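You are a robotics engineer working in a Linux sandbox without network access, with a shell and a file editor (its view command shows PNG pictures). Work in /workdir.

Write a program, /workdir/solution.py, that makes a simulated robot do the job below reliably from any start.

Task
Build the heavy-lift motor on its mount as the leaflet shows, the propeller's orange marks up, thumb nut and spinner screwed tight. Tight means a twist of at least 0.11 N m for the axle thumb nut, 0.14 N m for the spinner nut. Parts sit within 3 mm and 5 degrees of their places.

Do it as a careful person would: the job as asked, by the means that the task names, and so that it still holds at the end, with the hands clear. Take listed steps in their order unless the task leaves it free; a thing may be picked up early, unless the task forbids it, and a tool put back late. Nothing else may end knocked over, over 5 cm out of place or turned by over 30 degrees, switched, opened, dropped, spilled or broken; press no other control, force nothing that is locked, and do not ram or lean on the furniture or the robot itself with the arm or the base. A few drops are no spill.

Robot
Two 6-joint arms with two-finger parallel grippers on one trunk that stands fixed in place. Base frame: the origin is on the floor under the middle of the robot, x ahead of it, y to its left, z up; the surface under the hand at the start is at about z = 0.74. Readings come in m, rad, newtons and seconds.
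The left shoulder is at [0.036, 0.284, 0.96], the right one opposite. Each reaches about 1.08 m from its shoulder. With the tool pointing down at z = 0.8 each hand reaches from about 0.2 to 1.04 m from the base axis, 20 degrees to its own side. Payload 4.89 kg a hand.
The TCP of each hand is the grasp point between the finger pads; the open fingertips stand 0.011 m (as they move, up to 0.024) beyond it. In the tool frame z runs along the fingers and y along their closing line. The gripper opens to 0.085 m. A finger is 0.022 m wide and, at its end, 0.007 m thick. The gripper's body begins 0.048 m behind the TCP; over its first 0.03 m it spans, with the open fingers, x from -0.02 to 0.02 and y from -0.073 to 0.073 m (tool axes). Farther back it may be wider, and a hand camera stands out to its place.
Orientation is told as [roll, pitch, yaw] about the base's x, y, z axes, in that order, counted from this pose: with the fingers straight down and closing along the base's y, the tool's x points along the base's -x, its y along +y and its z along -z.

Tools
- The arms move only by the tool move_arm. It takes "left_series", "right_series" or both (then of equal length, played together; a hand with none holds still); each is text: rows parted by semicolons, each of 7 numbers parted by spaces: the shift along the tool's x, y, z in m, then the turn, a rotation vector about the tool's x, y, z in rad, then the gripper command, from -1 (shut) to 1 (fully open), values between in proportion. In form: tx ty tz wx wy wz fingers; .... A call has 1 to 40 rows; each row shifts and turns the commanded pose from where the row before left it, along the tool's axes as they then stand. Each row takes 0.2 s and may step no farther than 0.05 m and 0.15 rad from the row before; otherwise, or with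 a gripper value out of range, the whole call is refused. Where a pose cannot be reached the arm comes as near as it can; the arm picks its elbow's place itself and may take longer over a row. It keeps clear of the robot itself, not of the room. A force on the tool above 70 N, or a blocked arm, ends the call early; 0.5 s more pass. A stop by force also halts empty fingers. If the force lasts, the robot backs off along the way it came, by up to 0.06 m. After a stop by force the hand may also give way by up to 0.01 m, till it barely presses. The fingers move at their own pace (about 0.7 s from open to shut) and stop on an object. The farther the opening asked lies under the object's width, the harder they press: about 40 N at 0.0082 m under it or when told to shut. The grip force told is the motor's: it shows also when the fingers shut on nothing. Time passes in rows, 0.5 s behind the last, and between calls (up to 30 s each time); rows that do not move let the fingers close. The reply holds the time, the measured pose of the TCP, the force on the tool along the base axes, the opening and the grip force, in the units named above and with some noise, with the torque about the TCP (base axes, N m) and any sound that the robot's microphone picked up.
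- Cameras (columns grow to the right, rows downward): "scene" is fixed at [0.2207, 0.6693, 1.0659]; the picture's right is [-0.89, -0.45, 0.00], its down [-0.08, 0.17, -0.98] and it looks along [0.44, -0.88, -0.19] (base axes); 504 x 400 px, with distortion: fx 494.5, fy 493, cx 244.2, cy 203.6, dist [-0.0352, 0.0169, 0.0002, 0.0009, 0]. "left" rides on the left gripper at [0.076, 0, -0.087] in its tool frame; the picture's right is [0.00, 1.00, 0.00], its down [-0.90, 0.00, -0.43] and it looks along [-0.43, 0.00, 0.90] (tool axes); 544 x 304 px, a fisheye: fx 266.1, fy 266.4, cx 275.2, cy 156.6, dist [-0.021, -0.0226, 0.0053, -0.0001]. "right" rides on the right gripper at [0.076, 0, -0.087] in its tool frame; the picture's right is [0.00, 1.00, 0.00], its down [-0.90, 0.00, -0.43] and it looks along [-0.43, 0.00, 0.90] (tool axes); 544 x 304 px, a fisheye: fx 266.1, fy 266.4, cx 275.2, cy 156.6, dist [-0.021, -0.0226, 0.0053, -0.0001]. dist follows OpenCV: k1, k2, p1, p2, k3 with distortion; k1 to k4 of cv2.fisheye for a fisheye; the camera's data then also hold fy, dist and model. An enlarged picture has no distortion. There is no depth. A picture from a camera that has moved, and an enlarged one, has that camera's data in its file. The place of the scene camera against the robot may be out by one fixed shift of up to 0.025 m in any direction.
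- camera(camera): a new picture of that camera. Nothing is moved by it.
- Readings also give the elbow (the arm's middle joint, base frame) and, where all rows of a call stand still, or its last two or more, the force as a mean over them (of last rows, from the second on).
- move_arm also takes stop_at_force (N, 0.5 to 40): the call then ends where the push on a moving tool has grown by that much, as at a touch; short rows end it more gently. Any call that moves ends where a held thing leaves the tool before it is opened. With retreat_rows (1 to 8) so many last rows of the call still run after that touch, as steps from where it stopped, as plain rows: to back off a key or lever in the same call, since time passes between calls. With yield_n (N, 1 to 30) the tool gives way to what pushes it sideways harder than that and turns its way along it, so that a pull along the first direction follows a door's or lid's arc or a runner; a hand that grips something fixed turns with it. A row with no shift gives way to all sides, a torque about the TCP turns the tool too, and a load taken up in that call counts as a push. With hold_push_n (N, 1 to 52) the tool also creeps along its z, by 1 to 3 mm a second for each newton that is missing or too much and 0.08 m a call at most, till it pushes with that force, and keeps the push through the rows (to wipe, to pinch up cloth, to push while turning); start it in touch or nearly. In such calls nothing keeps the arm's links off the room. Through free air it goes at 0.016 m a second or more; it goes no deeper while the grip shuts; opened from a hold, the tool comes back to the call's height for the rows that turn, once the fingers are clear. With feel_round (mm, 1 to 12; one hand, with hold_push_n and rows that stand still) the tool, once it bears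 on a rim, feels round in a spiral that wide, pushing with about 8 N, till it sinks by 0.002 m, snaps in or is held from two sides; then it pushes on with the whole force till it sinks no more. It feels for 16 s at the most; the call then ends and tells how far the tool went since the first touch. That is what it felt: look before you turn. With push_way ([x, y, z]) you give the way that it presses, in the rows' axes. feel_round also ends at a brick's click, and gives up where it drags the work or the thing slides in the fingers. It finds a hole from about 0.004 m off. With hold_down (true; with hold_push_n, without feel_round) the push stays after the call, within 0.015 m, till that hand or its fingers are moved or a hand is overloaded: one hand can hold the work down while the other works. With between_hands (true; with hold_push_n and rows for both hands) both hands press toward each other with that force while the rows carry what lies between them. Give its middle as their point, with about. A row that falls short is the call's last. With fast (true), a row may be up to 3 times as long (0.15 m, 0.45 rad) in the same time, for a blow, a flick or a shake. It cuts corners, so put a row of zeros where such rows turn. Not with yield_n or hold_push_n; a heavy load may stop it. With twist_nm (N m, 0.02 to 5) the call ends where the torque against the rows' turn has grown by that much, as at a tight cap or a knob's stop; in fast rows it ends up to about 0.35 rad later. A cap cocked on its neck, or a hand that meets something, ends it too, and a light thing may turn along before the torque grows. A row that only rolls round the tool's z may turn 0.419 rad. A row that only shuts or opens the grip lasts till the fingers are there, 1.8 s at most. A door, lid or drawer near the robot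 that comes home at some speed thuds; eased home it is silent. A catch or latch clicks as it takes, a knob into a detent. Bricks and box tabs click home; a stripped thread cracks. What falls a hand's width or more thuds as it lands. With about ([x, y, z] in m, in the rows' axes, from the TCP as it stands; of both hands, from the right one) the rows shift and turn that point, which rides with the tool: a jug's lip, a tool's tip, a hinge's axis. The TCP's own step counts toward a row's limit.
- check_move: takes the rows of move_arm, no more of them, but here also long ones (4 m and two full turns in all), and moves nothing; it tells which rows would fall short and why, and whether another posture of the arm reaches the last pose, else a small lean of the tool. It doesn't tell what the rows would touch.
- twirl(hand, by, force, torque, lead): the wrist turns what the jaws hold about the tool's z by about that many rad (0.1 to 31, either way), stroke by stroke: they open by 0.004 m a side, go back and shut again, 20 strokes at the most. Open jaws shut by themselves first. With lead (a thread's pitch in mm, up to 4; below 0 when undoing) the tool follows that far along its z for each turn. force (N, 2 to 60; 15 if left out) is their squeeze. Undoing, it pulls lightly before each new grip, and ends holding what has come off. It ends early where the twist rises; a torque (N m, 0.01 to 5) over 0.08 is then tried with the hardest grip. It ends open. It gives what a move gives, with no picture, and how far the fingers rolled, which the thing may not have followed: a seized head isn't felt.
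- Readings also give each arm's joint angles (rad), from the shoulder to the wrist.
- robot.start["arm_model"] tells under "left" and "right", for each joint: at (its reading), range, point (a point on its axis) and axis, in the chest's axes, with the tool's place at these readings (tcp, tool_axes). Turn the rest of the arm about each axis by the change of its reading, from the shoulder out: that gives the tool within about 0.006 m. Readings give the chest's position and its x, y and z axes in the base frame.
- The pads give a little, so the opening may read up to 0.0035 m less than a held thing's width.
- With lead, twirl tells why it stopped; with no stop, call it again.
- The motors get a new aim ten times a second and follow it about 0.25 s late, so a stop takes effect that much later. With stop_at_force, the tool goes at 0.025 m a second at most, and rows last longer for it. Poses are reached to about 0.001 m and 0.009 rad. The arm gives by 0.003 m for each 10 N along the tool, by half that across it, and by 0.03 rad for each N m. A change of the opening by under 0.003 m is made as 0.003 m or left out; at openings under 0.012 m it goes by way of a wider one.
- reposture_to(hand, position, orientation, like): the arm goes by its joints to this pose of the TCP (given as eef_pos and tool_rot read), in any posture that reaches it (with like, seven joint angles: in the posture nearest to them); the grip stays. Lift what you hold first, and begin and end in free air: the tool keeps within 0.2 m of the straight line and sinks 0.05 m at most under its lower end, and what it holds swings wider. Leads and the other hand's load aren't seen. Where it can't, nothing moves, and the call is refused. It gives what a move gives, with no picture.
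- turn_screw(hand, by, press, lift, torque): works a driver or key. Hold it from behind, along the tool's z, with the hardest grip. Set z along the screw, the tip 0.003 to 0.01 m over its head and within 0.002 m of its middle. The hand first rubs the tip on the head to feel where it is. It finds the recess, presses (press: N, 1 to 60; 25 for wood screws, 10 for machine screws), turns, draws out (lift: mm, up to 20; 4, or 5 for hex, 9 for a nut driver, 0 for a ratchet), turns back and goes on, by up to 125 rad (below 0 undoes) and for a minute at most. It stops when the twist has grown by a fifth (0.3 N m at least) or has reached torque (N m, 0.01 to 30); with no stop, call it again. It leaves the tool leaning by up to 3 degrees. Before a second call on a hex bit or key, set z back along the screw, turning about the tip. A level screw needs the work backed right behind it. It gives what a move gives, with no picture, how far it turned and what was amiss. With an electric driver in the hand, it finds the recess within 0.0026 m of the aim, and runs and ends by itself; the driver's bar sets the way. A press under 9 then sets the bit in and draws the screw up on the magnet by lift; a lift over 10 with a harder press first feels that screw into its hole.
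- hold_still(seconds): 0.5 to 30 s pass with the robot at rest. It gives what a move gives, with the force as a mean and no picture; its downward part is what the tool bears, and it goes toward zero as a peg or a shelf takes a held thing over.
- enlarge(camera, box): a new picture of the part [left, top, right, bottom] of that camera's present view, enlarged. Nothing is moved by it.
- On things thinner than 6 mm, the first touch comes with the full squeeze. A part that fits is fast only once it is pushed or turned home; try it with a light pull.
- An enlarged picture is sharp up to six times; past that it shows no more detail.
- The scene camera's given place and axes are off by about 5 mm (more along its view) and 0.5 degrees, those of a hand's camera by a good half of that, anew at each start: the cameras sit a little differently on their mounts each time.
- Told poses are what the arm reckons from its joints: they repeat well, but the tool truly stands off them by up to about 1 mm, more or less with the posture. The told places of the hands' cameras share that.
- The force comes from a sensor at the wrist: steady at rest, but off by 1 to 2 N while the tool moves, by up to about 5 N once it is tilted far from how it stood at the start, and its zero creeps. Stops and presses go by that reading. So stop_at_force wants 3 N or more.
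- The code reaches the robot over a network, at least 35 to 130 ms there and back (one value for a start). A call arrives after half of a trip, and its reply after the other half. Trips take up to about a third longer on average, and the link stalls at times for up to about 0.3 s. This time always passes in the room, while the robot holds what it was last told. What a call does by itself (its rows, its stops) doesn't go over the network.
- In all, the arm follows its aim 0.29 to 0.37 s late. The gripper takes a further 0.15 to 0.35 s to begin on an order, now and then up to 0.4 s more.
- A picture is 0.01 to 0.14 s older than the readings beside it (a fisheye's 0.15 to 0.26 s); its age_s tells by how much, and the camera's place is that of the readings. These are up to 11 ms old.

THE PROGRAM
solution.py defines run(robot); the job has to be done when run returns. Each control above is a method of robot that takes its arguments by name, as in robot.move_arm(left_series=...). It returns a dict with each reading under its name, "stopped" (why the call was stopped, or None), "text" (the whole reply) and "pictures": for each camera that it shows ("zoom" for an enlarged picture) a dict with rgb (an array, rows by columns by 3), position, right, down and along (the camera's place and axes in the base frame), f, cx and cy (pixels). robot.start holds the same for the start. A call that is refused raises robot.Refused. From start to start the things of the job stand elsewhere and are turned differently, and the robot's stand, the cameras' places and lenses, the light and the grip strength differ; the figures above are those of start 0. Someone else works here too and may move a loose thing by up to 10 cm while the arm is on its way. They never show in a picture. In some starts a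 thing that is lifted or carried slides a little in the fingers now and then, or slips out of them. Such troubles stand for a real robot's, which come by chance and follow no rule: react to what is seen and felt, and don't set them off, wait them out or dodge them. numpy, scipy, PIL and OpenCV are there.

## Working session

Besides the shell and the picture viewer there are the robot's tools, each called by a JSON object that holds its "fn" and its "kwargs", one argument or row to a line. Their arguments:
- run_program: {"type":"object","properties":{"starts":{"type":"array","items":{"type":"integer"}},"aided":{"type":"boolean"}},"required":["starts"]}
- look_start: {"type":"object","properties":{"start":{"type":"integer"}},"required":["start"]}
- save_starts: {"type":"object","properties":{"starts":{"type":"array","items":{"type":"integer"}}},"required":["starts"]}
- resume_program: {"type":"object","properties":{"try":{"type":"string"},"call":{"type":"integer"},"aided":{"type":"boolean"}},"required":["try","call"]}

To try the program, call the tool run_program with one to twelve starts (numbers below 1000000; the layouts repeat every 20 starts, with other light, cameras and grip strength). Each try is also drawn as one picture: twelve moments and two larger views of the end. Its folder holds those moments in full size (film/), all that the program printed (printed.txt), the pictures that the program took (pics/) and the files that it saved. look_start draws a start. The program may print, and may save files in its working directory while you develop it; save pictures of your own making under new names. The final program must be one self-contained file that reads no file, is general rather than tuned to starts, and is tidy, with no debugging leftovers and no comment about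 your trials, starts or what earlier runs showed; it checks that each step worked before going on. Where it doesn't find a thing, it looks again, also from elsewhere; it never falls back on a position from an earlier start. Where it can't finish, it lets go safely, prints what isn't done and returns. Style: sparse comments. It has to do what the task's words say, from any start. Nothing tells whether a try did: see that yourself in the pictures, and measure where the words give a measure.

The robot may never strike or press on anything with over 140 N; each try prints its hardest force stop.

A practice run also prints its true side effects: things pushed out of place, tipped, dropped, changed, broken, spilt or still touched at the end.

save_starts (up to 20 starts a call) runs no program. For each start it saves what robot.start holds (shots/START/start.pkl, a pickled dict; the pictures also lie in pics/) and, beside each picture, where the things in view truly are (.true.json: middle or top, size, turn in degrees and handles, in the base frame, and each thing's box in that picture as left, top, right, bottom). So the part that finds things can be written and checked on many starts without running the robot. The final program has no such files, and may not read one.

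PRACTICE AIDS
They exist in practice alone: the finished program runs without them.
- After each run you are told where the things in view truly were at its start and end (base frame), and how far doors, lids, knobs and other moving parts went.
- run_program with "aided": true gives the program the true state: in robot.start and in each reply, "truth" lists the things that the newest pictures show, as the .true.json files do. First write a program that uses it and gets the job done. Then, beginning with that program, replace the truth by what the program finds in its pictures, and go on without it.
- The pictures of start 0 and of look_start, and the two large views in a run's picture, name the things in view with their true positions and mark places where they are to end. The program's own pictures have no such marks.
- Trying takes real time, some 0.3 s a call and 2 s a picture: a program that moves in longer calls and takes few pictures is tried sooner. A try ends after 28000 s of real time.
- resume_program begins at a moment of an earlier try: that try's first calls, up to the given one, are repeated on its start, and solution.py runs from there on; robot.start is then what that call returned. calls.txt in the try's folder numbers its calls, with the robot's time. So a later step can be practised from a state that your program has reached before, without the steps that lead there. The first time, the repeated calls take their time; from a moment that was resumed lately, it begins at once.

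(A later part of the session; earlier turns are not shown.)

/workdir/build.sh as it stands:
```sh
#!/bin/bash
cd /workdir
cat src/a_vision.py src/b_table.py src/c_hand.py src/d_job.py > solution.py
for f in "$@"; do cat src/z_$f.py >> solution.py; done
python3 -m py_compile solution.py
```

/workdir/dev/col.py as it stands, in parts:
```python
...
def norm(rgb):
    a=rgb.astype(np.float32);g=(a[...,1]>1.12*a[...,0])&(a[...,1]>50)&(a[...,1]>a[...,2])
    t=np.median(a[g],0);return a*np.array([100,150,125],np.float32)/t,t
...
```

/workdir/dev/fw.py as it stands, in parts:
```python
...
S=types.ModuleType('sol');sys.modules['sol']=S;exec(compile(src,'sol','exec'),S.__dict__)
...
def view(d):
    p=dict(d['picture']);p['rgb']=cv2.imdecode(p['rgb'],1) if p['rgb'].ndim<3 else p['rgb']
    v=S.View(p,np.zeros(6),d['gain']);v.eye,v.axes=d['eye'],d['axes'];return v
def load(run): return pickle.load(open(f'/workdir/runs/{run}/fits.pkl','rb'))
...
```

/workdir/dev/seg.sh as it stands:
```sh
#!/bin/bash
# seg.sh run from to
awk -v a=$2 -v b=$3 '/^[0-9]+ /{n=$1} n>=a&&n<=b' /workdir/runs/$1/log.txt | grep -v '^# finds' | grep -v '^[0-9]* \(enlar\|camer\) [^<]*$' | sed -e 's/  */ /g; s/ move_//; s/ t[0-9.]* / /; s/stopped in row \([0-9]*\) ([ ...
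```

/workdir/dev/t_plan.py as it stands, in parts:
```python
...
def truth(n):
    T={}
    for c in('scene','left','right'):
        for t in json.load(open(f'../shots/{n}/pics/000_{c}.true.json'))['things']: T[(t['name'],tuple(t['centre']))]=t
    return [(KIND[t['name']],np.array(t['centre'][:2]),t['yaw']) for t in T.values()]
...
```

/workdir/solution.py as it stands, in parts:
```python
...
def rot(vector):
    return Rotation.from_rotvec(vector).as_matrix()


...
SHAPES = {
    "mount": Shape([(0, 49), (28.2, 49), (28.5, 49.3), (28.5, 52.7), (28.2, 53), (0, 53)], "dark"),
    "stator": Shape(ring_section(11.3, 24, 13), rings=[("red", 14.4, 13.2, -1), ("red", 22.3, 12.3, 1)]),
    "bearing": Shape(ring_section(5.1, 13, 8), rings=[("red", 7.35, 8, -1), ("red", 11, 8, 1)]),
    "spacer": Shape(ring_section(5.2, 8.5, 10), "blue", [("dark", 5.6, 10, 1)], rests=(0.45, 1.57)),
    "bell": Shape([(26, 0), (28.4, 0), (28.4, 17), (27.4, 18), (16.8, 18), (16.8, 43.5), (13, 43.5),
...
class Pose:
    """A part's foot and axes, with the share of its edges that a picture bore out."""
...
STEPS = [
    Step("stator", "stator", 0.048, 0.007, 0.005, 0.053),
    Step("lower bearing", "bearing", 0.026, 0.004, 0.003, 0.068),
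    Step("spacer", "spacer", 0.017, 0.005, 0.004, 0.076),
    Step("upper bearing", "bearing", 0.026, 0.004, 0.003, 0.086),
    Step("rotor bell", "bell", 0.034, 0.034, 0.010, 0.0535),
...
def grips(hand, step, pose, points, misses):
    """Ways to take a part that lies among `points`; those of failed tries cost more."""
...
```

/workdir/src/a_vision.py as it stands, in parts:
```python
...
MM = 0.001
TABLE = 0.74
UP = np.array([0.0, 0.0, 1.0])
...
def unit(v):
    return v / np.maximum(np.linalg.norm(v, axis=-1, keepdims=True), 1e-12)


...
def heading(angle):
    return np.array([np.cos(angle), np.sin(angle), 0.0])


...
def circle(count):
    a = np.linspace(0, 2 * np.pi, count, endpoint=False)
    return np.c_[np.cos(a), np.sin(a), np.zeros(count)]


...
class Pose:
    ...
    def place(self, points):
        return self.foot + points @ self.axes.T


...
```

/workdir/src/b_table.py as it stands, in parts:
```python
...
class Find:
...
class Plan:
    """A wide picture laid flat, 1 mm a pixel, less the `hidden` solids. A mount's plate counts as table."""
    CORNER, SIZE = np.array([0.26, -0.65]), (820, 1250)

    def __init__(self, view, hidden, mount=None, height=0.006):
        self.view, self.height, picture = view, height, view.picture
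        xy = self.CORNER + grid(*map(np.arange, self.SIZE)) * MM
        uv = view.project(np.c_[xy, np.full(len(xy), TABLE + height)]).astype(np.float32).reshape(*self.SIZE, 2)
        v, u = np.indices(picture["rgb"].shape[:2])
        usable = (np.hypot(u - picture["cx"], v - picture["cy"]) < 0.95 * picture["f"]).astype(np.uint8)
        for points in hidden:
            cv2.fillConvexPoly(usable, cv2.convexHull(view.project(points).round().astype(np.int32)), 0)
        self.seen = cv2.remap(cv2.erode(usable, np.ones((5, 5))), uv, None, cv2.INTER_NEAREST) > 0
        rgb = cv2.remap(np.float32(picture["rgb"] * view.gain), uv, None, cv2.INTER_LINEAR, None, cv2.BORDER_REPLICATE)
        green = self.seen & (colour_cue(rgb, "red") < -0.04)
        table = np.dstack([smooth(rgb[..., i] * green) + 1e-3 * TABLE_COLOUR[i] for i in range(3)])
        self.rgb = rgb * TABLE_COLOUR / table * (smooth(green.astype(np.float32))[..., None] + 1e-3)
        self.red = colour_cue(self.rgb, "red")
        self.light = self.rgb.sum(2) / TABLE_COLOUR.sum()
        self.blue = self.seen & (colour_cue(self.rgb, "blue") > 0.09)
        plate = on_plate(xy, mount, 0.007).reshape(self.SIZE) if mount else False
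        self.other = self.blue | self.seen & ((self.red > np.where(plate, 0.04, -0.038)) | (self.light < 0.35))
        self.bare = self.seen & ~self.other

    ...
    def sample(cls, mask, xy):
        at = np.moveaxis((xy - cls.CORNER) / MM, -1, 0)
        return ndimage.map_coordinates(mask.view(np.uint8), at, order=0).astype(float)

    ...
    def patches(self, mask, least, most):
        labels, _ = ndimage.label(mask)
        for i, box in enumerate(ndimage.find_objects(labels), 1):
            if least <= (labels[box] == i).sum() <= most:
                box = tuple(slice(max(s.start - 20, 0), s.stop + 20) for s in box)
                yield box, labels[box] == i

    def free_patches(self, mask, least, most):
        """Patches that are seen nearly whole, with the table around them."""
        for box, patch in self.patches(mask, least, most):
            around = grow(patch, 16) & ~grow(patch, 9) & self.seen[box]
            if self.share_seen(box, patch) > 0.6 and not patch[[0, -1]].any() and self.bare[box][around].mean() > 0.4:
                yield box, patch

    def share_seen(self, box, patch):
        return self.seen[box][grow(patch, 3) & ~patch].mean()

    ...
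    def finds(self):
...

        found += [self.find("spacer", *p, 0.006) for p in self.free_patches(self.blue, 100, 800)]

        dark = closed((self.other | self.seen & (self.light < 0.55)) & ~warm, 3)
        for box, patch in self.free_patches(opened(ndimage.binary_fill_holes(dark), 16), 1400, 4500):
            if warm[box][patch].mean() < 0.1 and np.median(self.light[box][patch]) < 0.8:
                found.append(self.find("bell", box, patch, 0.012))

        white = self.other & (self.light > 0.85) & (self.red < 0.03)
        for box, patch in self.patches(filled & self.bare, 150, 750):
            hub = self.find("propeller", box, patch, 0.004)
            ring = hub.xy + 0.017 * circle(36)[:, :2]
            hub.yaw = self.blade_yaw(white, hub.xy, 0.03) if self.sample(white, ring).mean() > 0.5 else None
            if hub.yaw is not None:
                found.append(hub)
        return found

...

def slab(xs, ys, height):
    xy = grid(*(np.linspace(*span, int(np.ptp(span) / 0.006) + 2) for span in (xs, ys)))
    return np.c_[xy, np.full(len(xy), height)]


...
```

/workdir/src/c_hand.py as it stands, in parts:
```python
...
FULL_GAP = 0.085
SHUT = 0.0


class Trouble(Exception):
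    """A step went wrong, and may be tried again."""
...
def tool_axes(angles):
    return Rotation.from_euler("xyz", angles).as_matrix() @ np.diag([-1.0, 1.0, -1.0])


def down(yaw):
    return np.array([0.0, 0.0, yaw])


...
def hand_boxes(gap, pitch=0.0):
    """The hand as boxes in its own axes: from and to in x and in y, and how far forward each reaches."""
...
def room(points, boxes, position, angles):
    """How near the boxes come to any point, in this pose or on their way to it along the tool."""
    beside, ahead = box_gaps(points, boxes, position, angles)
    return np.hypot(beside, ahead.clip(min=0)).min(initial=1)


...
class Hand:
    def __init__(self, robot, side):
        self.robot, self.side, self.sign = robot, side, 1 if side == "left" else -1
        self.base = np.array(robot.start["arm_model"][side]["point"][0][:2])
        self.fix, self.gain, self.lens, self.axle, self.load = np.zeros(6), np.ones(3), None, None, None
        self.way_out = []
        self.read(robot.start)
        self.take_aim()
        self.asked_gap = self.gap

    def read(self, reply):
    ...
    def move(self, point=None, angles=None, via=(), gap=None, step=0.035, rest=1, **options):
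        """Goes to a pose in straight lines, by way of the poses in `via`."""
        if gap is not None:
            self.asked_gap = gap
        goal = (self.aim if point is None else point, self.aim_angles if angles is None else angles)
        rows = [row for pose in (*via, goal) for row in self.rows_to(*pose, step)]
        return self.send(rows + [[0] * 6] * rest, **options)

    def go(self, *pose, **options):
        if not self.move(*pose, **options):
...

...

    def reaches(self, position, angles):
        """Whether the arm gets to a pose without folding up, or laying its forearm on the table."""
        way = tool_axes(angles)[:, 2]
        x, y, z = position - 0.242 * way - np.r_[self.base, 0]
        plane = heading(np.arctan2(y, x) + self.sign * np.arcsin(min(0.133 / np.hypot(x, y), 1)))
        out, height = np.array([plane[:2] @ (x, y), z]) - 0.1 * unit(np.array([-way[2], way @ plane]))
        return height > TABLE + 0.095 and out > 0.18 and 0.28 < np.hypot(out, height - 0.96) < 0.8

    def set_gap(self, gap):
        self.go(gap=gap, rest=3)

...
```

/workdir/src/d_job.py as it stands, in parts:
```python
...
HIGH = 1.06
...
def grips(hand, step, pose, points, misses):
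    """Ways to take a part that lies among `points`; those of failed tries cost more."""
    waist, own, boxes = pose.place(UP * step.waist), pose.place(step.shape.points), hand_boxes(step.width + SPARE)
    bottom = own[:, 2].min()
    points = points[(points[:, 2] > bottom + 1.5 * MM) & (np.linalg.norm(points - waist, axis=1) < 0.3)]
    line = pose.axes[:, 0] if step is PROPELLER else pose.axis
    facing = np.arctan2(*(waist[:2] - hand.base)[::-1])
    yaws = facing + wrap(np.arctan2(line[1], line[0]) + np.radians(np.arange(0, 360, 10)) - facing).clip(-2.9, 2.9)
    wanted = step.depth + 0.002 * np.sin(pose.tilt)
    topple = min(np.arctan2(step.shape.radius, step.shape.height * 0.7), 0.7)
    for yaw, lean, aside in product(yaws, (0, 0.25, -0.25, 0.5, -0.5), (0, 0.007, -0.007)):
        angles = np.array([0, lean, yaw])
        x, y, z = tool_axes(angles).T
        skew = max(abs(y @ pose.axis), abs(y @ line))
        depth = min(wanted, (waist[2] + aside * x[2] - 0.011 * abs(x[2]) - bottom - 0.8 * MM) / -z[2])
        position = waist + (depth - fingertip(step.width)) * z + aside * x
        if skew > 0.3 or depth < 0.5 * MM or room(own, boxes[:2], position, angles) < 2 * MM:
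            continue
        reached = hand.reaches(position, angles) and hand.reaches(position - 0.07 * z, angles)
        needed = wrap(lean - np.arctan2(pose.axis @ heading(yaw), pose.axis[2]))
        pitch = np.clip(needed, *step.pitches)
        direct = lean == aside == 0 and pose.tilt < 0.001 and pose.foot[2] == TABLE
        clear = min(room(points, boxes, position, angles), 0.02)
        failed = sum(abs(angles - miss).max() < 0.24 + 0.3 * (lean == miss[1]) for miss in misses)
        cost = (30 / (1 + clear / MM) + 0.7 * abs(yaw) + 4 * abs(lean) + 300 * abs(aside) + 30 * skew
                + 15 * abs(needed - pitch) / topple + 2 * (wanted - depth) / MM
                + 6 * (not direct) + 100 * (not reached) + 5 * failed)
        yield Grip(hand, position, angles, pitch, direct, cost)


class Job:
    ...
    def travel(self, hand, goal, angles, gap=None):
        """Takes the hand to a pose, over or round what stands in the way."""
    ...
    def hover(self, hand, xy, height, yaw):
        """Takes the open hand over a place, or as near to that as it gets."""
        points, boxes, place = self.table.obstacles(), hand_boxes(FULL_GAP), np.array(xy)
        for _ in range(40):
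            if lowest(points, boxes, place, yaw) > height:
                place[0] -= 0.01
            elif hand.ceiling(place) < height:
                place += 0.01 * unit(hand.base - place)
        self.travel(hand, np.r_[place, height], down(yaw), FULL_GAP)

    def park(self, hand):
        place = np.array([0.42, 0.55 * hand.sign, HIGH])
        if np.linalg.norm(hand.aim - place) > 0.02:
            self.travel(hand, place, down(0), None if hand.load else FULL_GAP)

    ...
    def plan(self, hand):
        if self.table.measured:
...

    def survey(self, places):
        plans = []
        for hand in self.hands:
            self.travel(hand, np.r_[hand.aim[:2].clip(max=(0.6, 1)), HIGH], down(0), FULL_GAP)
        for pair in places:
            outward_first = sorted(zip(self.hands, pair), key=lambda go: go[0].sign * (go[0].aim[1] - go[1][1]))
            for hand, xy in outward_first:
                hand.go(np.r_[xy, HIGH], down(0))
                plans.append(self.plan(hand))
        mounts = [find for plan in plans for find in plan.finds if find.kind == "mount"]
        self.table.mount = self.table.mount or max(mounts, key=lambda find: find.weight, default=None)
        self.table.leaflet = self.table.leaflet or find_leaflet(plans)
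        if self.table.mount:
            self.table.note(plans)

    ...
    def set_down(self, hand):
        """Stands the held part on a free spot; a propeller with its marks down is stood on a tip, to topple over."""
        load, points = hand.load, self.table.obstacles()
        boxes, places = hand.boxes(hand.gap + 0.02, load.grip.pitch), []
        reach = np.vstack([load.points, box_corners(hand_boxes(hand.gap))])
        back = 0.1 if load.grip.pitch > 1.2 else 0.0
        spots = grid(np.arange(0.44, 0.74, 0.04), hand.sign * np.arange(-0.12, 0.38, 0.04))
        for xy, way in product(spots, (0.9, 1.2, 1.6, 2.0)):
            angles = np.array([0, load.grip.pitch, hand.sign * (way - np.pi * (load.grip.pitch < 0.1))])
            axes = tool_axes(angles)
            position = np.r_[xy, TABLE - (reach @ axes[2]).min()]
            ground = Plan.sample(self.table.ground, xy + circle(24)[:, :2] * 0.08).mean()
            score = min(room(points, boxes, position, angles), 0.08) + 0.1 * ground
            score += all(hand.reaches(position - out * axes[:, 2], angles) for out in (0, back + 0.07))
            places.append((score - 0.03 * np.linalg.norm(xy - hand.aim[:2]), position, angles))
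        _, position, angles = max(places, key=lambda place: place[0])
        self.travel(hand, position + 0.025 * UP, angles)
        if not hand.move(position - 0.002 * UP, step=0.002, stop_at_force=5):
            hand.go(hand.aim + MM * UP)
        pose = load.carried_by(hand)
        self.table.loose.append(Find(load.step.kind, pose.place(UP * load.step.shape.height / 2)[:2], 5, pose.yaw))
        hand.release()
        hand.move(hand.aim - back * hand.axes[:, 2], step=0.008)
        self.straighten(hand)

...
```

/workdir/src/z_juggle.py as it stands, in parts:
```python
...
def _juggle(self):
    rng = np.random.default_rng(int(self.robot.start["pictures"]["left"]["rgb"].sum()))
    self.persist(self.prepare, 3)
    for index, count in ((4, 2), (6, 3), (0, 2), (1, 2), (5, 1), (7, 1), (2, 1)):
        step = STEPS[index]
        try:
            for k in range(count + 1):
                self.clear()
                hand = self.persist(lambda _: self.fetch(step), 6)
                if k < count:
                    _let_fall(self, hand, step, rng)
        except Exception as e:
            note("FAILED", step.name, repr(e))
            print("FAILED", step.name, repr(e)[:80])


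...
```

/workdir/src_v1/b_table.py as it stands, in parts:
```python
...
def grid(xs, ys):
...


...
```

View /workdir/dev/out.png

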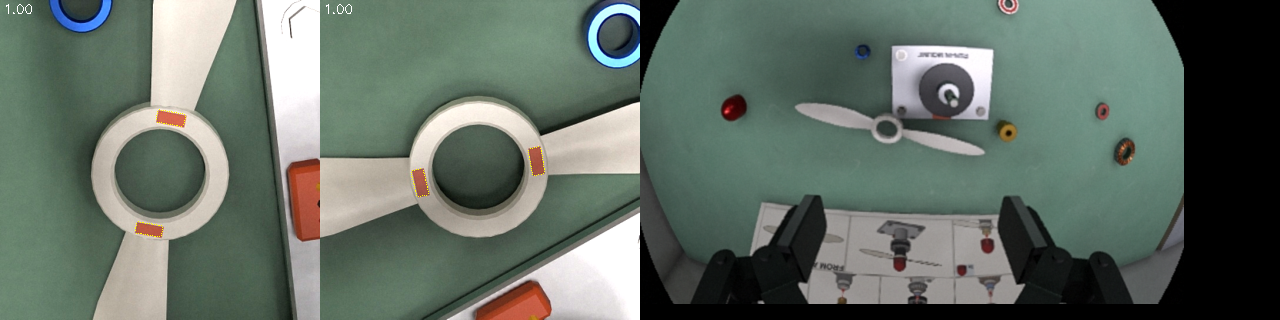

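```bash
cd /workdir && python3 - <<'E'
p='src/b_table.py';s=open(p).read()
s=s.replace("CORNER, SIZE = np.array([0.26, -0.65]), (820, 1250)","CORNER, SIZE = np.array([0.22, -0.88]), (860, 1560)")
s=s.replace('''        self.other = self.blue | self.seen & ((self.red > np.where(plate, 0.04, -0.038)) | (self.light < 0.35))
''','''        self.pale = self.seen & (self.red > -0.038)
        self.other = self.blue | self.pale & (~plate | (self.red > 0.04)) | self.seen & (self.light < 0.35)
''').replace("reshape(self.SIZE) if mount else False","reshape(self.SIZE) if mount else np.False_")
s=s.replace('''        white = self.other & (self.light > 0.85) & (self.red < 0.03)
        for box, patch in self.patches(filled & self.bare, 150, 750):''','''        white = self.pale & (self.light > 0.85) & (self.red < 0.03)
        for box, patch in self.patches(ndimage.binary_fill_holes(self.pale) & ~self.pale, 150, 750):''')
s=s.replace('''def slab(xs, ys, height):''','''def find_side_edge(plans):
    """The y of the table's right edge; behind it stands a wall."""
    table = np.any([plan.bare for plan in plans], 0).sum(0) > 150
    return Plan.CORNER[1] + table.argmax() * MM


def slab(xs, ys, height):''')
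open(p,'w').write(s)

p='src/c_hand.py';s=open(p).read()
a=s.index("    def reaches(");b=s.index("    def set_gap(")
s=s[:a]+'''    def forearm_end(self, position, angles):
        way = tool_axes(angles)[:, 2]
        x, y, z = position - 0.242 * way - np.r_[self.base, 0]
        plane = heading(np.arctan2(y, x) + self.sign * np.arcsin(min(0.133 / np.hypot(x, y), 1)))
        out, height = np.array([plane[:2] @ (x, y), z]) - 0.1 * unit(np.array([-way[2], way @ plane]))
        return np.r_[self.base + out * plane[:2], height]

    def reaches(self, position, angles):
        """Whether the arm gets to a pose without folding up, or coming near the table or the wall."""
        end = self.forearm_end(position, angles)
        span = end - np.r_[self.base, SHOULDER]
        return (end[2] > TABLE + 0.16 and end[1] > self.wall + WALL_ROOM
                and np.hypot(*span[:2]) > 0.18 and 0.28 < np.linalg.norm(span) < 0.805)

    def off_wall(self, point):
        """The nearest place at which the arm, its hand pointing down, is clear of the wall."""
        point = np.array(point, float)
        while self.forearm_end(point, down(0))[1] < self.wall + WALL_ROOM:
            point[1] += 0.01
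        return point

'''+s[b:]
s=s.replace("        self.way_out = []\n","        self.way_out, self.wall = [], -np.inf\n")
s=s.replace("SHUT = 0.0\n","SHUT = 0.0\nSHOULDER = 0.96\nWALL_ROOM = 0.06\n")
open(p,'w').write(s)

p='src/d_job.py';s=open(p).read()
s=s.replace("hand_boxes(FULL_GAP), np.array(xy)\n","hand_boxes(FULL_GAP), np.array(xy)\n")
s=s.replace("        self.travel(hand, np.r_[place, height], down(yaw), FULL_GAP)","        self.travel(hand, hand.off_wall(np.r_[place, height]), down(yaw), FULL_GAP)")
s=s.replace("place = np.array([0.42, 0.55 * hand.sign, HIGH])","place = hand.off_wall([0.42, 0.53 * hand.sign, HIGH])")
s=s.replace("hand.go(np.r_[xy, HIGH], down(0))","hand.go(hand.off_wall([*xy, HIGH]), down(0))")
s=s.replace('''        mounts = [find for plan in plans''','''        for hand in self.hands:
            hand.wall = find_side_edge(plans) if np.isinf(hand.wall) else hand.wall
        mounts = [find for plan in plans''')
s=s.replace('''        reached = hand.reaches(position, angles) and hand.reaches(position - 0.07 * z, angles)
''','''        if not all(hand.reaches(position - back * z, angles) for back in (0, 0.06)):
            continue
''').replace("+ 6 * (not direct) + 100 * (not reached) + 5 * failed)","+ 6 * (not direct) + 5 * failed)")
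a=s.index("        spots = grid(np.arange(0.44");b=s.index("        self.travel(hand, position + 0.025 * UP, angles)")
s=s[:a]+'''        spots = grid(np.arange(0.44, 0.74, 0.04), hand.sign * np.arange(-0.16, 0.38, 0.04))
        for xy, yaw in product(spots, (-2.0, -1.6, -1.2, -0.8, 0.8, 1.2, 1.6, 2.0)):
            angles = np.array([0, load.grip.pitch, yaw])
            axes = tool_axes(angles)
            position = np.r_[xy, TABLE - (reach @ axes[2]).min()]
            if all(hand.reaches(position - out * axes[:, 2], angles) for out in (0, back + 0.07)):
                ground = Plan.sample(self.table.ground, xy + circle(24)[:, :2] * 0.08).mean()
                score = min(room(points, boxes, position, angles), 0.08) + 0.1 * ground
                places.append((score - 0.03 * np.linalg.norm(xy - hand.aim[:2]), position, angles))
        _, position, angles = max(places, key=lambda place: place[0])
'''+s[b:]
s=s.replace('''        hand.move(hand.aim - back * hand.axes[:, 2], step=0.008)
''','''        if back:
            hand.go(hand.aim - back * hand.axes[:, 2], step=0.008)
''')
open(p,'w').write(s)
E
./build.sh; cat dev/t_table.py | head -30; time python3 dev/t_table.py 2>&1 | tail -22 | cut -c1-160
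```

```text
from t_plan import *
for n in range(20):
    T=[t for t in truth(n) if t[0]!='leaflet'];PP=[]
    for side,pic,pos,axes in survey(n):
        PP.append(Plan(View(pic,np.zeros(6),table_gain(pic)),solids(pos,axes,0)))
    tb=Table();tb.mount=max([f for p in PP for f in p.finds if f.kind=='mount'],key=lambda f:f.weight);tb.note(PP)
    out=[]
    for f in tb.loose:
        d=[np.linalg.norm(t[1]-f.xy)+(t[0]!=f.kind) for t in T];i=int(np.argmin(d))
        if d[i]>0.008: out.append((f.kind,f.xy.round(3),round(f.weight,1),round(d[i],3)))
        elif f.kind=='propeller': out.append(round(wrap(np.degrees(f.yaw)-T[i][2],180)))
    print(n,len(tb.loose),len(T),out,(tb.mount.xy-load('mounts.pkl')[n]).round(3))
Traceback (most recent call last):
  File "/workdir/dev/t_table.py", line 3, in <module>
    T=[t for t in truth(n) if t[0]!='leaflet'];PP=[]
                  ~~~~~^^^
  File "/workdir/dev/t_plan.py", line 7, in truth
    for t in json.load(open(f'../shots/{n}/pics/000_{c}.true.json'))['things']: T[(t['name'],tuple(t['centre']))]=t
                       ~~~~^^^^^^^^^^^^^^^^^^^^^^^^^^^^^^^^^^^^^^^^
FileNotFoundError: [Errno 2] No such file or directory: '../shots/0/pics/000_scene.true.json'
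real	0m0.609s
user	0m0.676s
sys	0m0.070s
```

```bash
cd /workdir && python3 - <<'E'
p='src/c_hand.py';s=open(p).read()
a=s.index("    def reaches(");b=s.index("    def off_wall(")
s=s[:a]+'''    def reaches(self, position, angles):
        """Whether the arm gets to a pose without folding up, locking its wrist or nearing the table or the wall."""
        end = self.forearm_end(position, angles)
        span = end - np.r_[self.base, SHOULDER]
        across = tool_axes(angles)[:, 2] @ unit(np.cross(UP, span))
        return (end[2] > TABLE + 0.16 and end[1] > self.wall + WALL_ROOM and abs(across) < 0.97
                and np.hypot(*span[:2]) > 0.18 and 0.28 < np.linalg.norm(span) < 0.805)

'''+s[b:]
open(p,'w').write(s)
E
./build.sh; cd dev; sed -i 's/,(tb.mount.xy-load/,"edge %.3f"%(find_side_edge(PP)-tb.mount.xy[1]),(tb.mount.xy-load/' t_table.py; time python3 t_table.py 2>&1 | tail -22 | cut -c1-160 | paste - - 
cat > t_reach.py <<'E'
from t_plan import *
import solution as S,time
class R: start=pickle.load(open('../shots/1/start.pkl','rb'))
H=[Hand(R,'left'),Hand(R,'right')];rng=np.random.default_rng(0);M=load('mounts.pkl')
for n in range(20):
    for h in H: h.wall=M[n][1]-0.68
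    bad=[]
    for kind,xy,yaw in [t[:3] for t in truth(n) if t[0] in SHAPES]:
        step=[s for s in STEPS if s.kind==kind][0]
        for k,d in enumerate([(0,0),(0,-0.1),(0.07,0.07*np.sign(xy[1])),(0.1,0),(-0.1,0)]):
            p=np.r_[np.array(xy[:2])+d,0.74+step.hang];ok=any(h.reaches(p,down(0)) and h.reaches(p+0.06*UP,down(0)) for h in H)
            if not ok:
                g=[g for h in H for g in grips(h,step,Pose(np.r_[p[:2],0.74],rot(UP*np.radians(yaw))),np.zeros((0,3)),[])]
                bad.append(f'{kind}{k}{p[:2].round(2)}:{len(g)}')
    if bad: print(n,bad)
for h in H:
    h.wall=-0.61
    for pitch,z,back in ((0,0.765,0),(-0.65,0.765,0),(1.1,0.762,0),(1.5,0.85,0.1)):
        c=0
        for xy,yaw in product(grid(np.arange(0.44,0.74,0.04),h.sign*np.arange(-0.16,0.38,0.04)),(-2.0,-1.6,-1.2,-0.8,0.8,1.2,1.6,2.0)):
            a=np.array([0,pitch,yaw]);c+=all(h.reaches(np.r_[xy,z]-o*tool_axes(a)[:,2],a) for o in (0,back+0.07))
        print(h.side,pitch,c,end='; ')
print(H[1].off_wall([0.42,-0.53,1.06]))
E
python3 t_reach.py
```

```text
0 10 8 [-1, ('bell', array([0.67, 0.66]), np.float64(0.4), np.float64(0.534)), ('bell', array([0.36, 0.66]), np.float64(0.2), np.float64(0.58))] edge -0.684 [-0	1 8 8 [('propeller', array([ 0.82, -0.37]), np.float64(3.1), np.float64(0.01))] edge -0.691 [-0. -0.]
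2 8 8 [-1, ('nut', array([ 0.41, -0.04]), np.float64(4.0), np.float64(0.01))] edge -0.675 [ 0. -0.]	3 8 8 [-1, ('bell', array([ 0.77, -0.28]), np.float64(1.1), np.float64(0.012))] edge -0.681 [-0.  0.]
4 8 8 [-1] edge -0.674 [0. 0.]	5 8 8 [-1] edge -0.669 [-0.  0.]
6 8 8 [-1] edge -0.688 [-0. -0.]	7 8 8 [0] edge -0.681 [0. 0.]
8 8 8 [-1] edge -0.680 [-0. -0.]	9 9 8 [-1, ('bell', array([0.73, 0.66]), np.float64(0.0), np.float64(0.816))] edge -0.669 [-0. -0.]
10 10 8 [-1, ('bell', array([0.36, 0.66]), np.float64(0.2), np.float64(0.884)), ('bell', array([0.73, 0.66]), np.float64(0.2), np.float64(0.8))] edge -0.691 [-0	11 8 8 [-1] edge -0.678 [-0.  0.]
12 8 8 [-1] edge -0.663 [ 0. -0.]	13 8 8 [-1] edge -0.664 [-0. -0.]
14 8 8 [-1] edge -0.658 [-0. -0.]	15 8 8 [-1] edge -0.681 [ 0. -0.]
16 8 8 [-1, ('bearing', array([ 0.83, -0.15]), np.float64(2.3), np.float64(0.009))] edge -0.676 [-0.  0.]	17 8 8 [-1] edge -0.667 [ 0. -0.]
18 8 8 [-1] edge -0.658 [0. 0.]	19 8 8 [-1] edge -0.682 [-0. -0.]
4 ['propeller3[ 0.92 -0.03]:8']
7 ['bearing3[ 0.9  -0.06]:122', 'nut3[ 0.9  -0.01]:322']
8 ['spacer3[0.95 0.19]:96', 'bearing3[ 0.93 -0.09]:68', 'nut1[0.88 0.  ]:380', 'nut2[0.95 0.17]:192', 'nut3[0.98 0.1 ]:90']
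16 ['bearing3[ 0.94 -0.14]:62']
18 ['spacer3[ 0.93 -0.07]:100']
left 0 880; left -0.65 755; left 1.1 474; left 1.5 256; right 0 880; right -0.65 692; right 1.1 362; right 1.5 123; [ 0.42 -0.49  1.06]
real	0m42.535s
user	0m48.976s
sys	0m2.995s
```

```bash
cd /workdir && python3 - <<'E'
p='src/b_table.py';s=open(p).read()
s=s.replace('''            if self.share_seen(box, patch) > 0.6 and not patch[[0, -1]].any() and self.bare[box][around].mean() > 0.4:
''','''            cut = patch[[0, -1]].any() or patch[:, [0, -1]].any()
            if not cut and self.share_seen(box, patch) > 0.6 and self.bare[box][around].mean() > 0.4:
''')
open(p,'w').write(s)
E
./build.sh; cd dev; python3 t_table.py 2>&1 | awk '$2!=8' | cut -c1-160; cd ..; cat > /tmp/t.py <<'E'
import sys;sys.path.insert(0,'dev')
from fw import *
for p in [p for p in pickle.load(open('runs/021_start66/plans.pkl','rb')) if 235<p['n']<275][:7]:
    P=S.Plan(view(p),p['hidden'],S.Find('mount',p['mount'][0],yaw=p['mount'][1]));print(p['n'],[(f.xy.round(3),round(f.yaw,2)) for f in P.finds if f.kind=='propeller'])
E
python3 /tmp/t.py; sed -i 's/print("FAILED", step.name, repr(e)\[:80\])/print("FAILED", step.name, repr(e)[-50:])/' src/z_juggle.py; ./build.sh dbg juggle
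```

```text
238 [(array([ 0.732, -0.097]), np.float64(1.31))]
241 [(array([ 0.732, -0.097]), np.float64(1.31))]
243 [(array([ 0.732, -0.099]), np.float64(1.29))]
245 [(array([ 0.734, -0.098]), np.float64(1.31))]
247 [(array([ 0.707, -0.077]), np.float64(-1.4)), (array([ 0.733, -0.096]), np.float64(1.33))]
251 []
253 []
```

{"fn": "run_program", "kwargs": {
  "starts": [62,63,65,66,67,75],
  "aided": true
}}

```text
start 62: the program ran to its end; ended at 2368 s after 1166 calls; force stops 1, the hardest at 70 N; side effects: none; picture: runs/022_start62/film.png
truly, at the start (base frame, m): wound stator middle [0.54, -0.173, 0.747], turned -164.0 degrees; ball bearing middle [0.711, 0.096, 0.744], turned 154.0 degrees; bearing spacer middle [0.413, 0.176, 0.745], turned 128.0 degrees; ball bearing middle [0.541, 0.048, 0.744], turned 72.0 degrees; rotor bell middle [0.687, 0.012, 0.769], turned 54.0 degrees; two-blade propeller middle [0.635, -0.367, 0.744], turned 165.0 degrees; axle thumb nut middle [0.419, -0.031, 0.753], turned 112.0 degrees; spinner nut middle [0.768, -0.21, 0.758], turned 176.0 degrees; leaflet middle [0.925, -0.132, 0.873], turned -90.0 degrees
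truly, at the end (base frame, m): 
The motor is built.

start 63: the program ran to its end; ended at 978 s after 500 calls; force stops 0; side effects: none; picture: runs/022_start63/film.png
truly, at the start (base frame, m): wound stator middle [0.71, 0.285, 0.747], turned -11.0 degrees; ball bearing middle [0.66, 0.192, 0.744], turned 42.0 degrees; bearing spacer middle [0.743, 0.164, 0.745], turned -65.0 degrees; ball bearing middle [0.535, 0.092, 0.744], turned 161.0 degrees; rotor bell middle [0.785, -0.279, 0.769], turned 132.0 degrees; two-blade propeller middle [0.685, -0.334, 0.744], turned -87.0 degrees; axle thumb nut middle [0.66, 0.093, 0.753], turned 22.0 degrees; spinner nut middle [0.615, -0.057, 0.758], turned 1.0 degrees
truly, at the end (base frame, m): wound stator middle [0.521, 0.24, 0.747], turned -158.0 degrees; ball bearing middle [0.681, 0.279, 0.744], turned 1.0 degrees; bearing spacer middle [0.561, 0.36, 0.745], turned 150.0 degrees; ball bearing middle [0.535, 0.092, 0.744], turned 161.0 degrees; rotor bell middle [0.441, -0.002, 0.769], turned -15.0 degrees; two-blade propeller middle [0.677, -0.233, 0.744], turned -34.0 degrees; axle thumb nut middle [0.68, -0.16, 0.753], turned -133.0 degrees; spinner nut middle [0.439, -0.16, 0.758], turned -149.0 degrees
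FAILED propeller DeadEnd('the propeller was not found')
The motor is built.

start 65: the program ran to its end; ended at 1278 s after 600 calls; force stops 0; side effects: lm stator was dropped, not set down; lm nut was dropped, not set down; lm rotor was dropped, not set down; picture: runs/022_start65/film.png
truly, at the start (base frame, m): wound stator middle [0.516, -0.083, 0.747], turned -122.0 degrees; ball bearing middle [0.611, 0.001, 0.744], turned 38.0 degrees; bearing spacer middle [0.738, 0.109, 0.745], turned -87.0 degrees; ball bearing middle [0.732, -0.219, 0.744], turned -145.0 degrees; rotor bell middle [0.537, -0.216, 0.769], turned 57.0 degrees; two-blade propeller middle [0.673, -0.397, 0.744], turned 122.0 degrees; axle thumb nut middle [0.651, 0.053, 0.753], turned 30.0 degrees; spinner nut middle [0.773, -0.133, 0.758], turned -150.0 degrees
truly, at the end (base frame, m): 
The motor is built.

start 66: the program ran to its end; ended at 1287 s after 600 calls; force stops 0; side effects: none; picture: runs/022_start66/film.png
truly, at the start (base frame, m): wound stator middle [0.76, 0.292, 0.747], turned -20.0 degrees; ball bearing middle [0.696, 0.215, 0.744], turned -124.0 degrees; bearing spacer middle [0.636, -0.123, 0.745], turned 14.0 degrees; ball bearing middle [0.572, 0.047, 0.744], turned -110.0 degrees; rotor bell middle [0.424, -0.24, 0.769], turned 12.0 degrees; two-blade propeller middle [0.791, -0.271, 0.744], turned 87.0 degrees; axle thumb nut middle [0.73, 0.053, 0.753], turned 88.0 degrees; spinner nut middle [0.693, -0.32, 0.758], turned 9.0 degrees
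truly, at the end (base frame, m): wound stator middle [0.72, 0.361, 0.747], turned -138.0 degrees; ball bearing middle [0.699, -0.001, 0.752], turned -98.0 degrees; bearing spacer middle [0.72, -0.2, 0.745], turned -115.0 degrees; ball bearing middle [0.6, 0.16, 0.744], turned -154.0 degrees; rotor bell middle [0.478, -0.201, 0.769], turned 69.0 degrees; two-blade propeller middle [0.441, 0.121, 0.744], turned 65.0 degrees; axle thumb nut middle [0.721, 0.199, 0.753], turned -75.0 degrees; spinner nut middle [0.64, -0.28, 0.758], turned 23.0 degrees
The motor is built.

start 67: the program ran to its end; ended at 1093 s after 505 calls; force stops 0; side effects: none; picture: runs/022_start67/film.png
truly, at the start (base frame, m): wound stator middle [0.606, -0.203, 0.747], turned 43.0 degrees; ball bearing middle [0.61, 0.069, 0.744], turned 108.0 degrees; bearing spacer middle [0.56, -0.127, 0.745], turned 18.0 degrees; ball bearing middle [0.798, -0.06, 0.744], turned 136.0 degrees; rotor bell middle [0.738, -0.235, 0.769], turned 115.0 degrees; two-blade propeller middle [0.535, -0.404, 0.744], turned 131.0 degrees; axle thumb nut middle [0.802, -0.007, 0.753], turned 87.0 degrees; spinner nut middle [0.822, -0.247, 0.758], turned -98.0 degrees
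truly, at the end (base frame, m): 
FAILED lower bearing tool; the commanded pose is now the measured one')
FAILED thumb nut tool; the commanded pose is now the measured one')
The motor is built.

start 75: the program ran to its end; ended at 1235 s after 574 calls; force stops 0; side effects: none; picture: runs/022_start75/film.png
truly, at the start (base frame, m): wound stator middle [0.499, 0.179, 0.747], turned 178.0 degrees; ball bearing middle [0.59, 0.284, 0.744], turned 83.0 degrees; bearing spacer middle [0.663, 0.157, 0.745], turned 70.0 degrees; ball bearing middle [0.512, 0.079, 0.744], turned -41.0 degrees; rotor bell middle [0.659, -0.141, 0.769], turned 29.0 degrees; two-blade propeller middle [0.731, 0.131, 0.744], turned -86.0 degrees; axle thumb nut middle [0.577, 0.16, 0.753], turned 108.0 degrees; spinner nut middle [0.536, -0.035, 0.758], turned 152.0 degrees
truly, at the end (base frame, m): wound stator middle [0.72, 0.36, 0.747], turned 8.0 degrees; ball bearing middle [0.59, 0.284, 0.744], turned 83.0 degrees; bearing spacer middle [0.65, 0.25, 0.745], turned -71.0 degrees; ball bearing middle [0.44, 0.039, 0.744], turned -152.0 degrees; rotor bell middle [0.56, -0.199, 0.769], turned -1.0 degrees; two-blade propeller middle [0.48, 0.361, 0.744], turned -134.0 degrees; axle thumb nut middle [0.536, -0.048, 0.753], turned -8.0 degrees; spinner nut middle [0.721, -0.159, 0.758], turned -61.0 degrees
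FAILED thumb nut DeadEnd('the thumb nut was not found')
FAILED spacer tool; the commanded pose is now the measured one')
The motor is built.
```

```bash
cd /workdir
n=$(grep -m1 'above\|hardest' runs/022_start62/log.txt | cut -d' ' -f1); dev/seg.sh 022_start62 $((n-5)) $((n+1)) 200; echo; python3 dev/brief.py runs/022_start65/log.txt 120 | grep -v '# pose\|# fit' | cut -c1-110 | sed 's/share.*//; s/z\[[^]]*\]//g'
```

```text
788 r locate>two_views [0.5642,-0.1866,0.9202] [-0.002,0.005,0.15] F[0.1,-0.4,0.7] gap 0.0852 0.1
790 r locate>two_views [0.5661,-0.1848,0.9203] [0.0,0.0,-1.044] F[0.3,-0.8,0.3] gap 0.0852 0.0
# pose propeller moved [ 1.1 -1.2] at [ 0.5652 -0.1877 0.7403] tilt 17.8 match 0.44
# grip propeller 0.31 (True, ([0. , 0.5 , 0.06]), (0.2), False, (40.6))
792 r fetch>grasp [0.5948,-0.1866,0.812] [0.014,0.492,0.075] F[-2.0,-0.3,2.3] gap 0.0512 0.4 STOP r18 the force on the tool passed its limit at 70 N (the readings are from after the stop); the command
# TROUBLE the right hand was stopped: r18 the force on the tool passed its limit at 70 N (the readings are from after the 
793 r clear>release [0.5938,-0.1873,0.8107] [0.012,0.496,0.077] F[-3.9,-2.4,1.8] gap 0.0648 0.1 ++ stops so far: 1,the hardest at 70 N

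 63: 63 move_ r _juggle>_let_fall t125.9 [0.5366,-0.2145,0.897] [0.098,-0.169,0.003] F[-0.9,-0.2,0.0] T0.0 gap
 64: # INJECT rotor bell 
 67: <bell [0.522,-0.235,0.762]  y-169.0 tilt 112>
 74: # grip rotor bell 1.95 (True, ([ 0. , -0.25, 0.74]), (1.1), False, (23.4))
 101: 101 move_ r _juggle>_let_fall t214.5 [0.5377,-0.1899,0.9203] [-0.347,-0.274,0.0] F[-0.8,1.9,1.0] T0.01 g
 102: # INJECT rotor bell 
 105: <bell [0.714,-0.218,0.762]  y-173.0 tilt 112>
 112: # grip rotor bell 1.95 (True, ([ 0. , 0. , -1.73]), (1.1), False, (40.7))
 161: # INJECT propeller 
 182: # INJECT propeller 
 192: # grip propeller 0.0 (True, ([ 0. , 0. , -0.54]), (0.0), False, (22.9))
 208: # grip propeller None None
 225: 225 move_ l _juggle>_let_fall t470.5 [0.5084,0.0276,0.9112] [0.061,-0.178,0.616] F[0.3,0.7,0.0] T-0.02 g
 226: # INJECT propeller 
 276: 276 move_ r _juggle>_let_fall t568.6 [0.4381,-0.1383,0.8816] [0.094,0.072,0.002] F[0.2,0.1,-0.7] T0.0 ga
 277: # INJECT stator 
 280: <stator [0.435,-0.146,0.764]  y-112.0 tilt 90>
 295: # grip stator 1.57 (True, ([ 0. , -0.5 , -0.39]), (1.07), False, (9.7))
 307: <stator [0.631,-0.353,0.747]  y-137.0 tilt 180>
 321: 321 move_ r _juggle>_let_fall t668.0 [0.6319,-0.3513,0.8839] [-0.423,0.077,0.0] F[0.5,1.4,0.3] T0.0 gap 
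 322: # INJECT stator 
 325: <stator [0.625,-0.345,0.747]  y-143.0 tilt 180>
 338: <stator [0.625,-0.346,0.747]  y-143.0 tilt 180>
 362: 362 move_ r _juggle>_let_fall t744.8 [0.7196,-0.1942,0.8858] [-0.427,0.185,0.002] F[1.5,1.3,0.4] T-0.05 
 363: # INJECT lower bearing 
 387: 387 move_ r _juggle>_let_fall t788.5 [0.716,-0.2058,0.896] [0.178,0.178,0.0] F[0.5,-0.7,-0.8] T-0.01 gap
 388: # INJECT lower bearing 
 428: 428 move_ l _juggle>_let_fall t874.4 [0.6456,0.0211,0.912] [-0.332,0.238,-0.004] F[-1.6,-1.0,-0.9] T0.04
 429: # INJECT thumb nut 
 439: # grip thumb nut 1.38 (True, ([ 0. , -0.25, -1.07]), (1.1), False, (38.6))
 455: # grip thumb nut 0.23 (True, ([ 0. , 0. , -0.89]), (0.23), False_, (8.1))
 500: 500 move_ r _juggle>_let_fall t1038.5 [0.7736,-0.1322,0.8715] [0.236,-0.054,0.002] F[-0.5,-0.9,0.0] T0.0
 501: # INJECT spinner 
 511: # grip spinner 1.54 (True, ([ 0. , -0.25, -2.31]), (1.1), False, (14.8))
 558: 558 move_ l _juggle>_let_fall t1170.5 [0.6799,0.0116,0.9111] [-0.22,-0.101,0.0] F[-0.6,0.2,-0.8] T0.01 g
 559: # INJECT spacer 
 569: # grip spacer 1.56 (True, ([ 0. , -0.5 , 2.32]), (1.06), False, (23.7))
```

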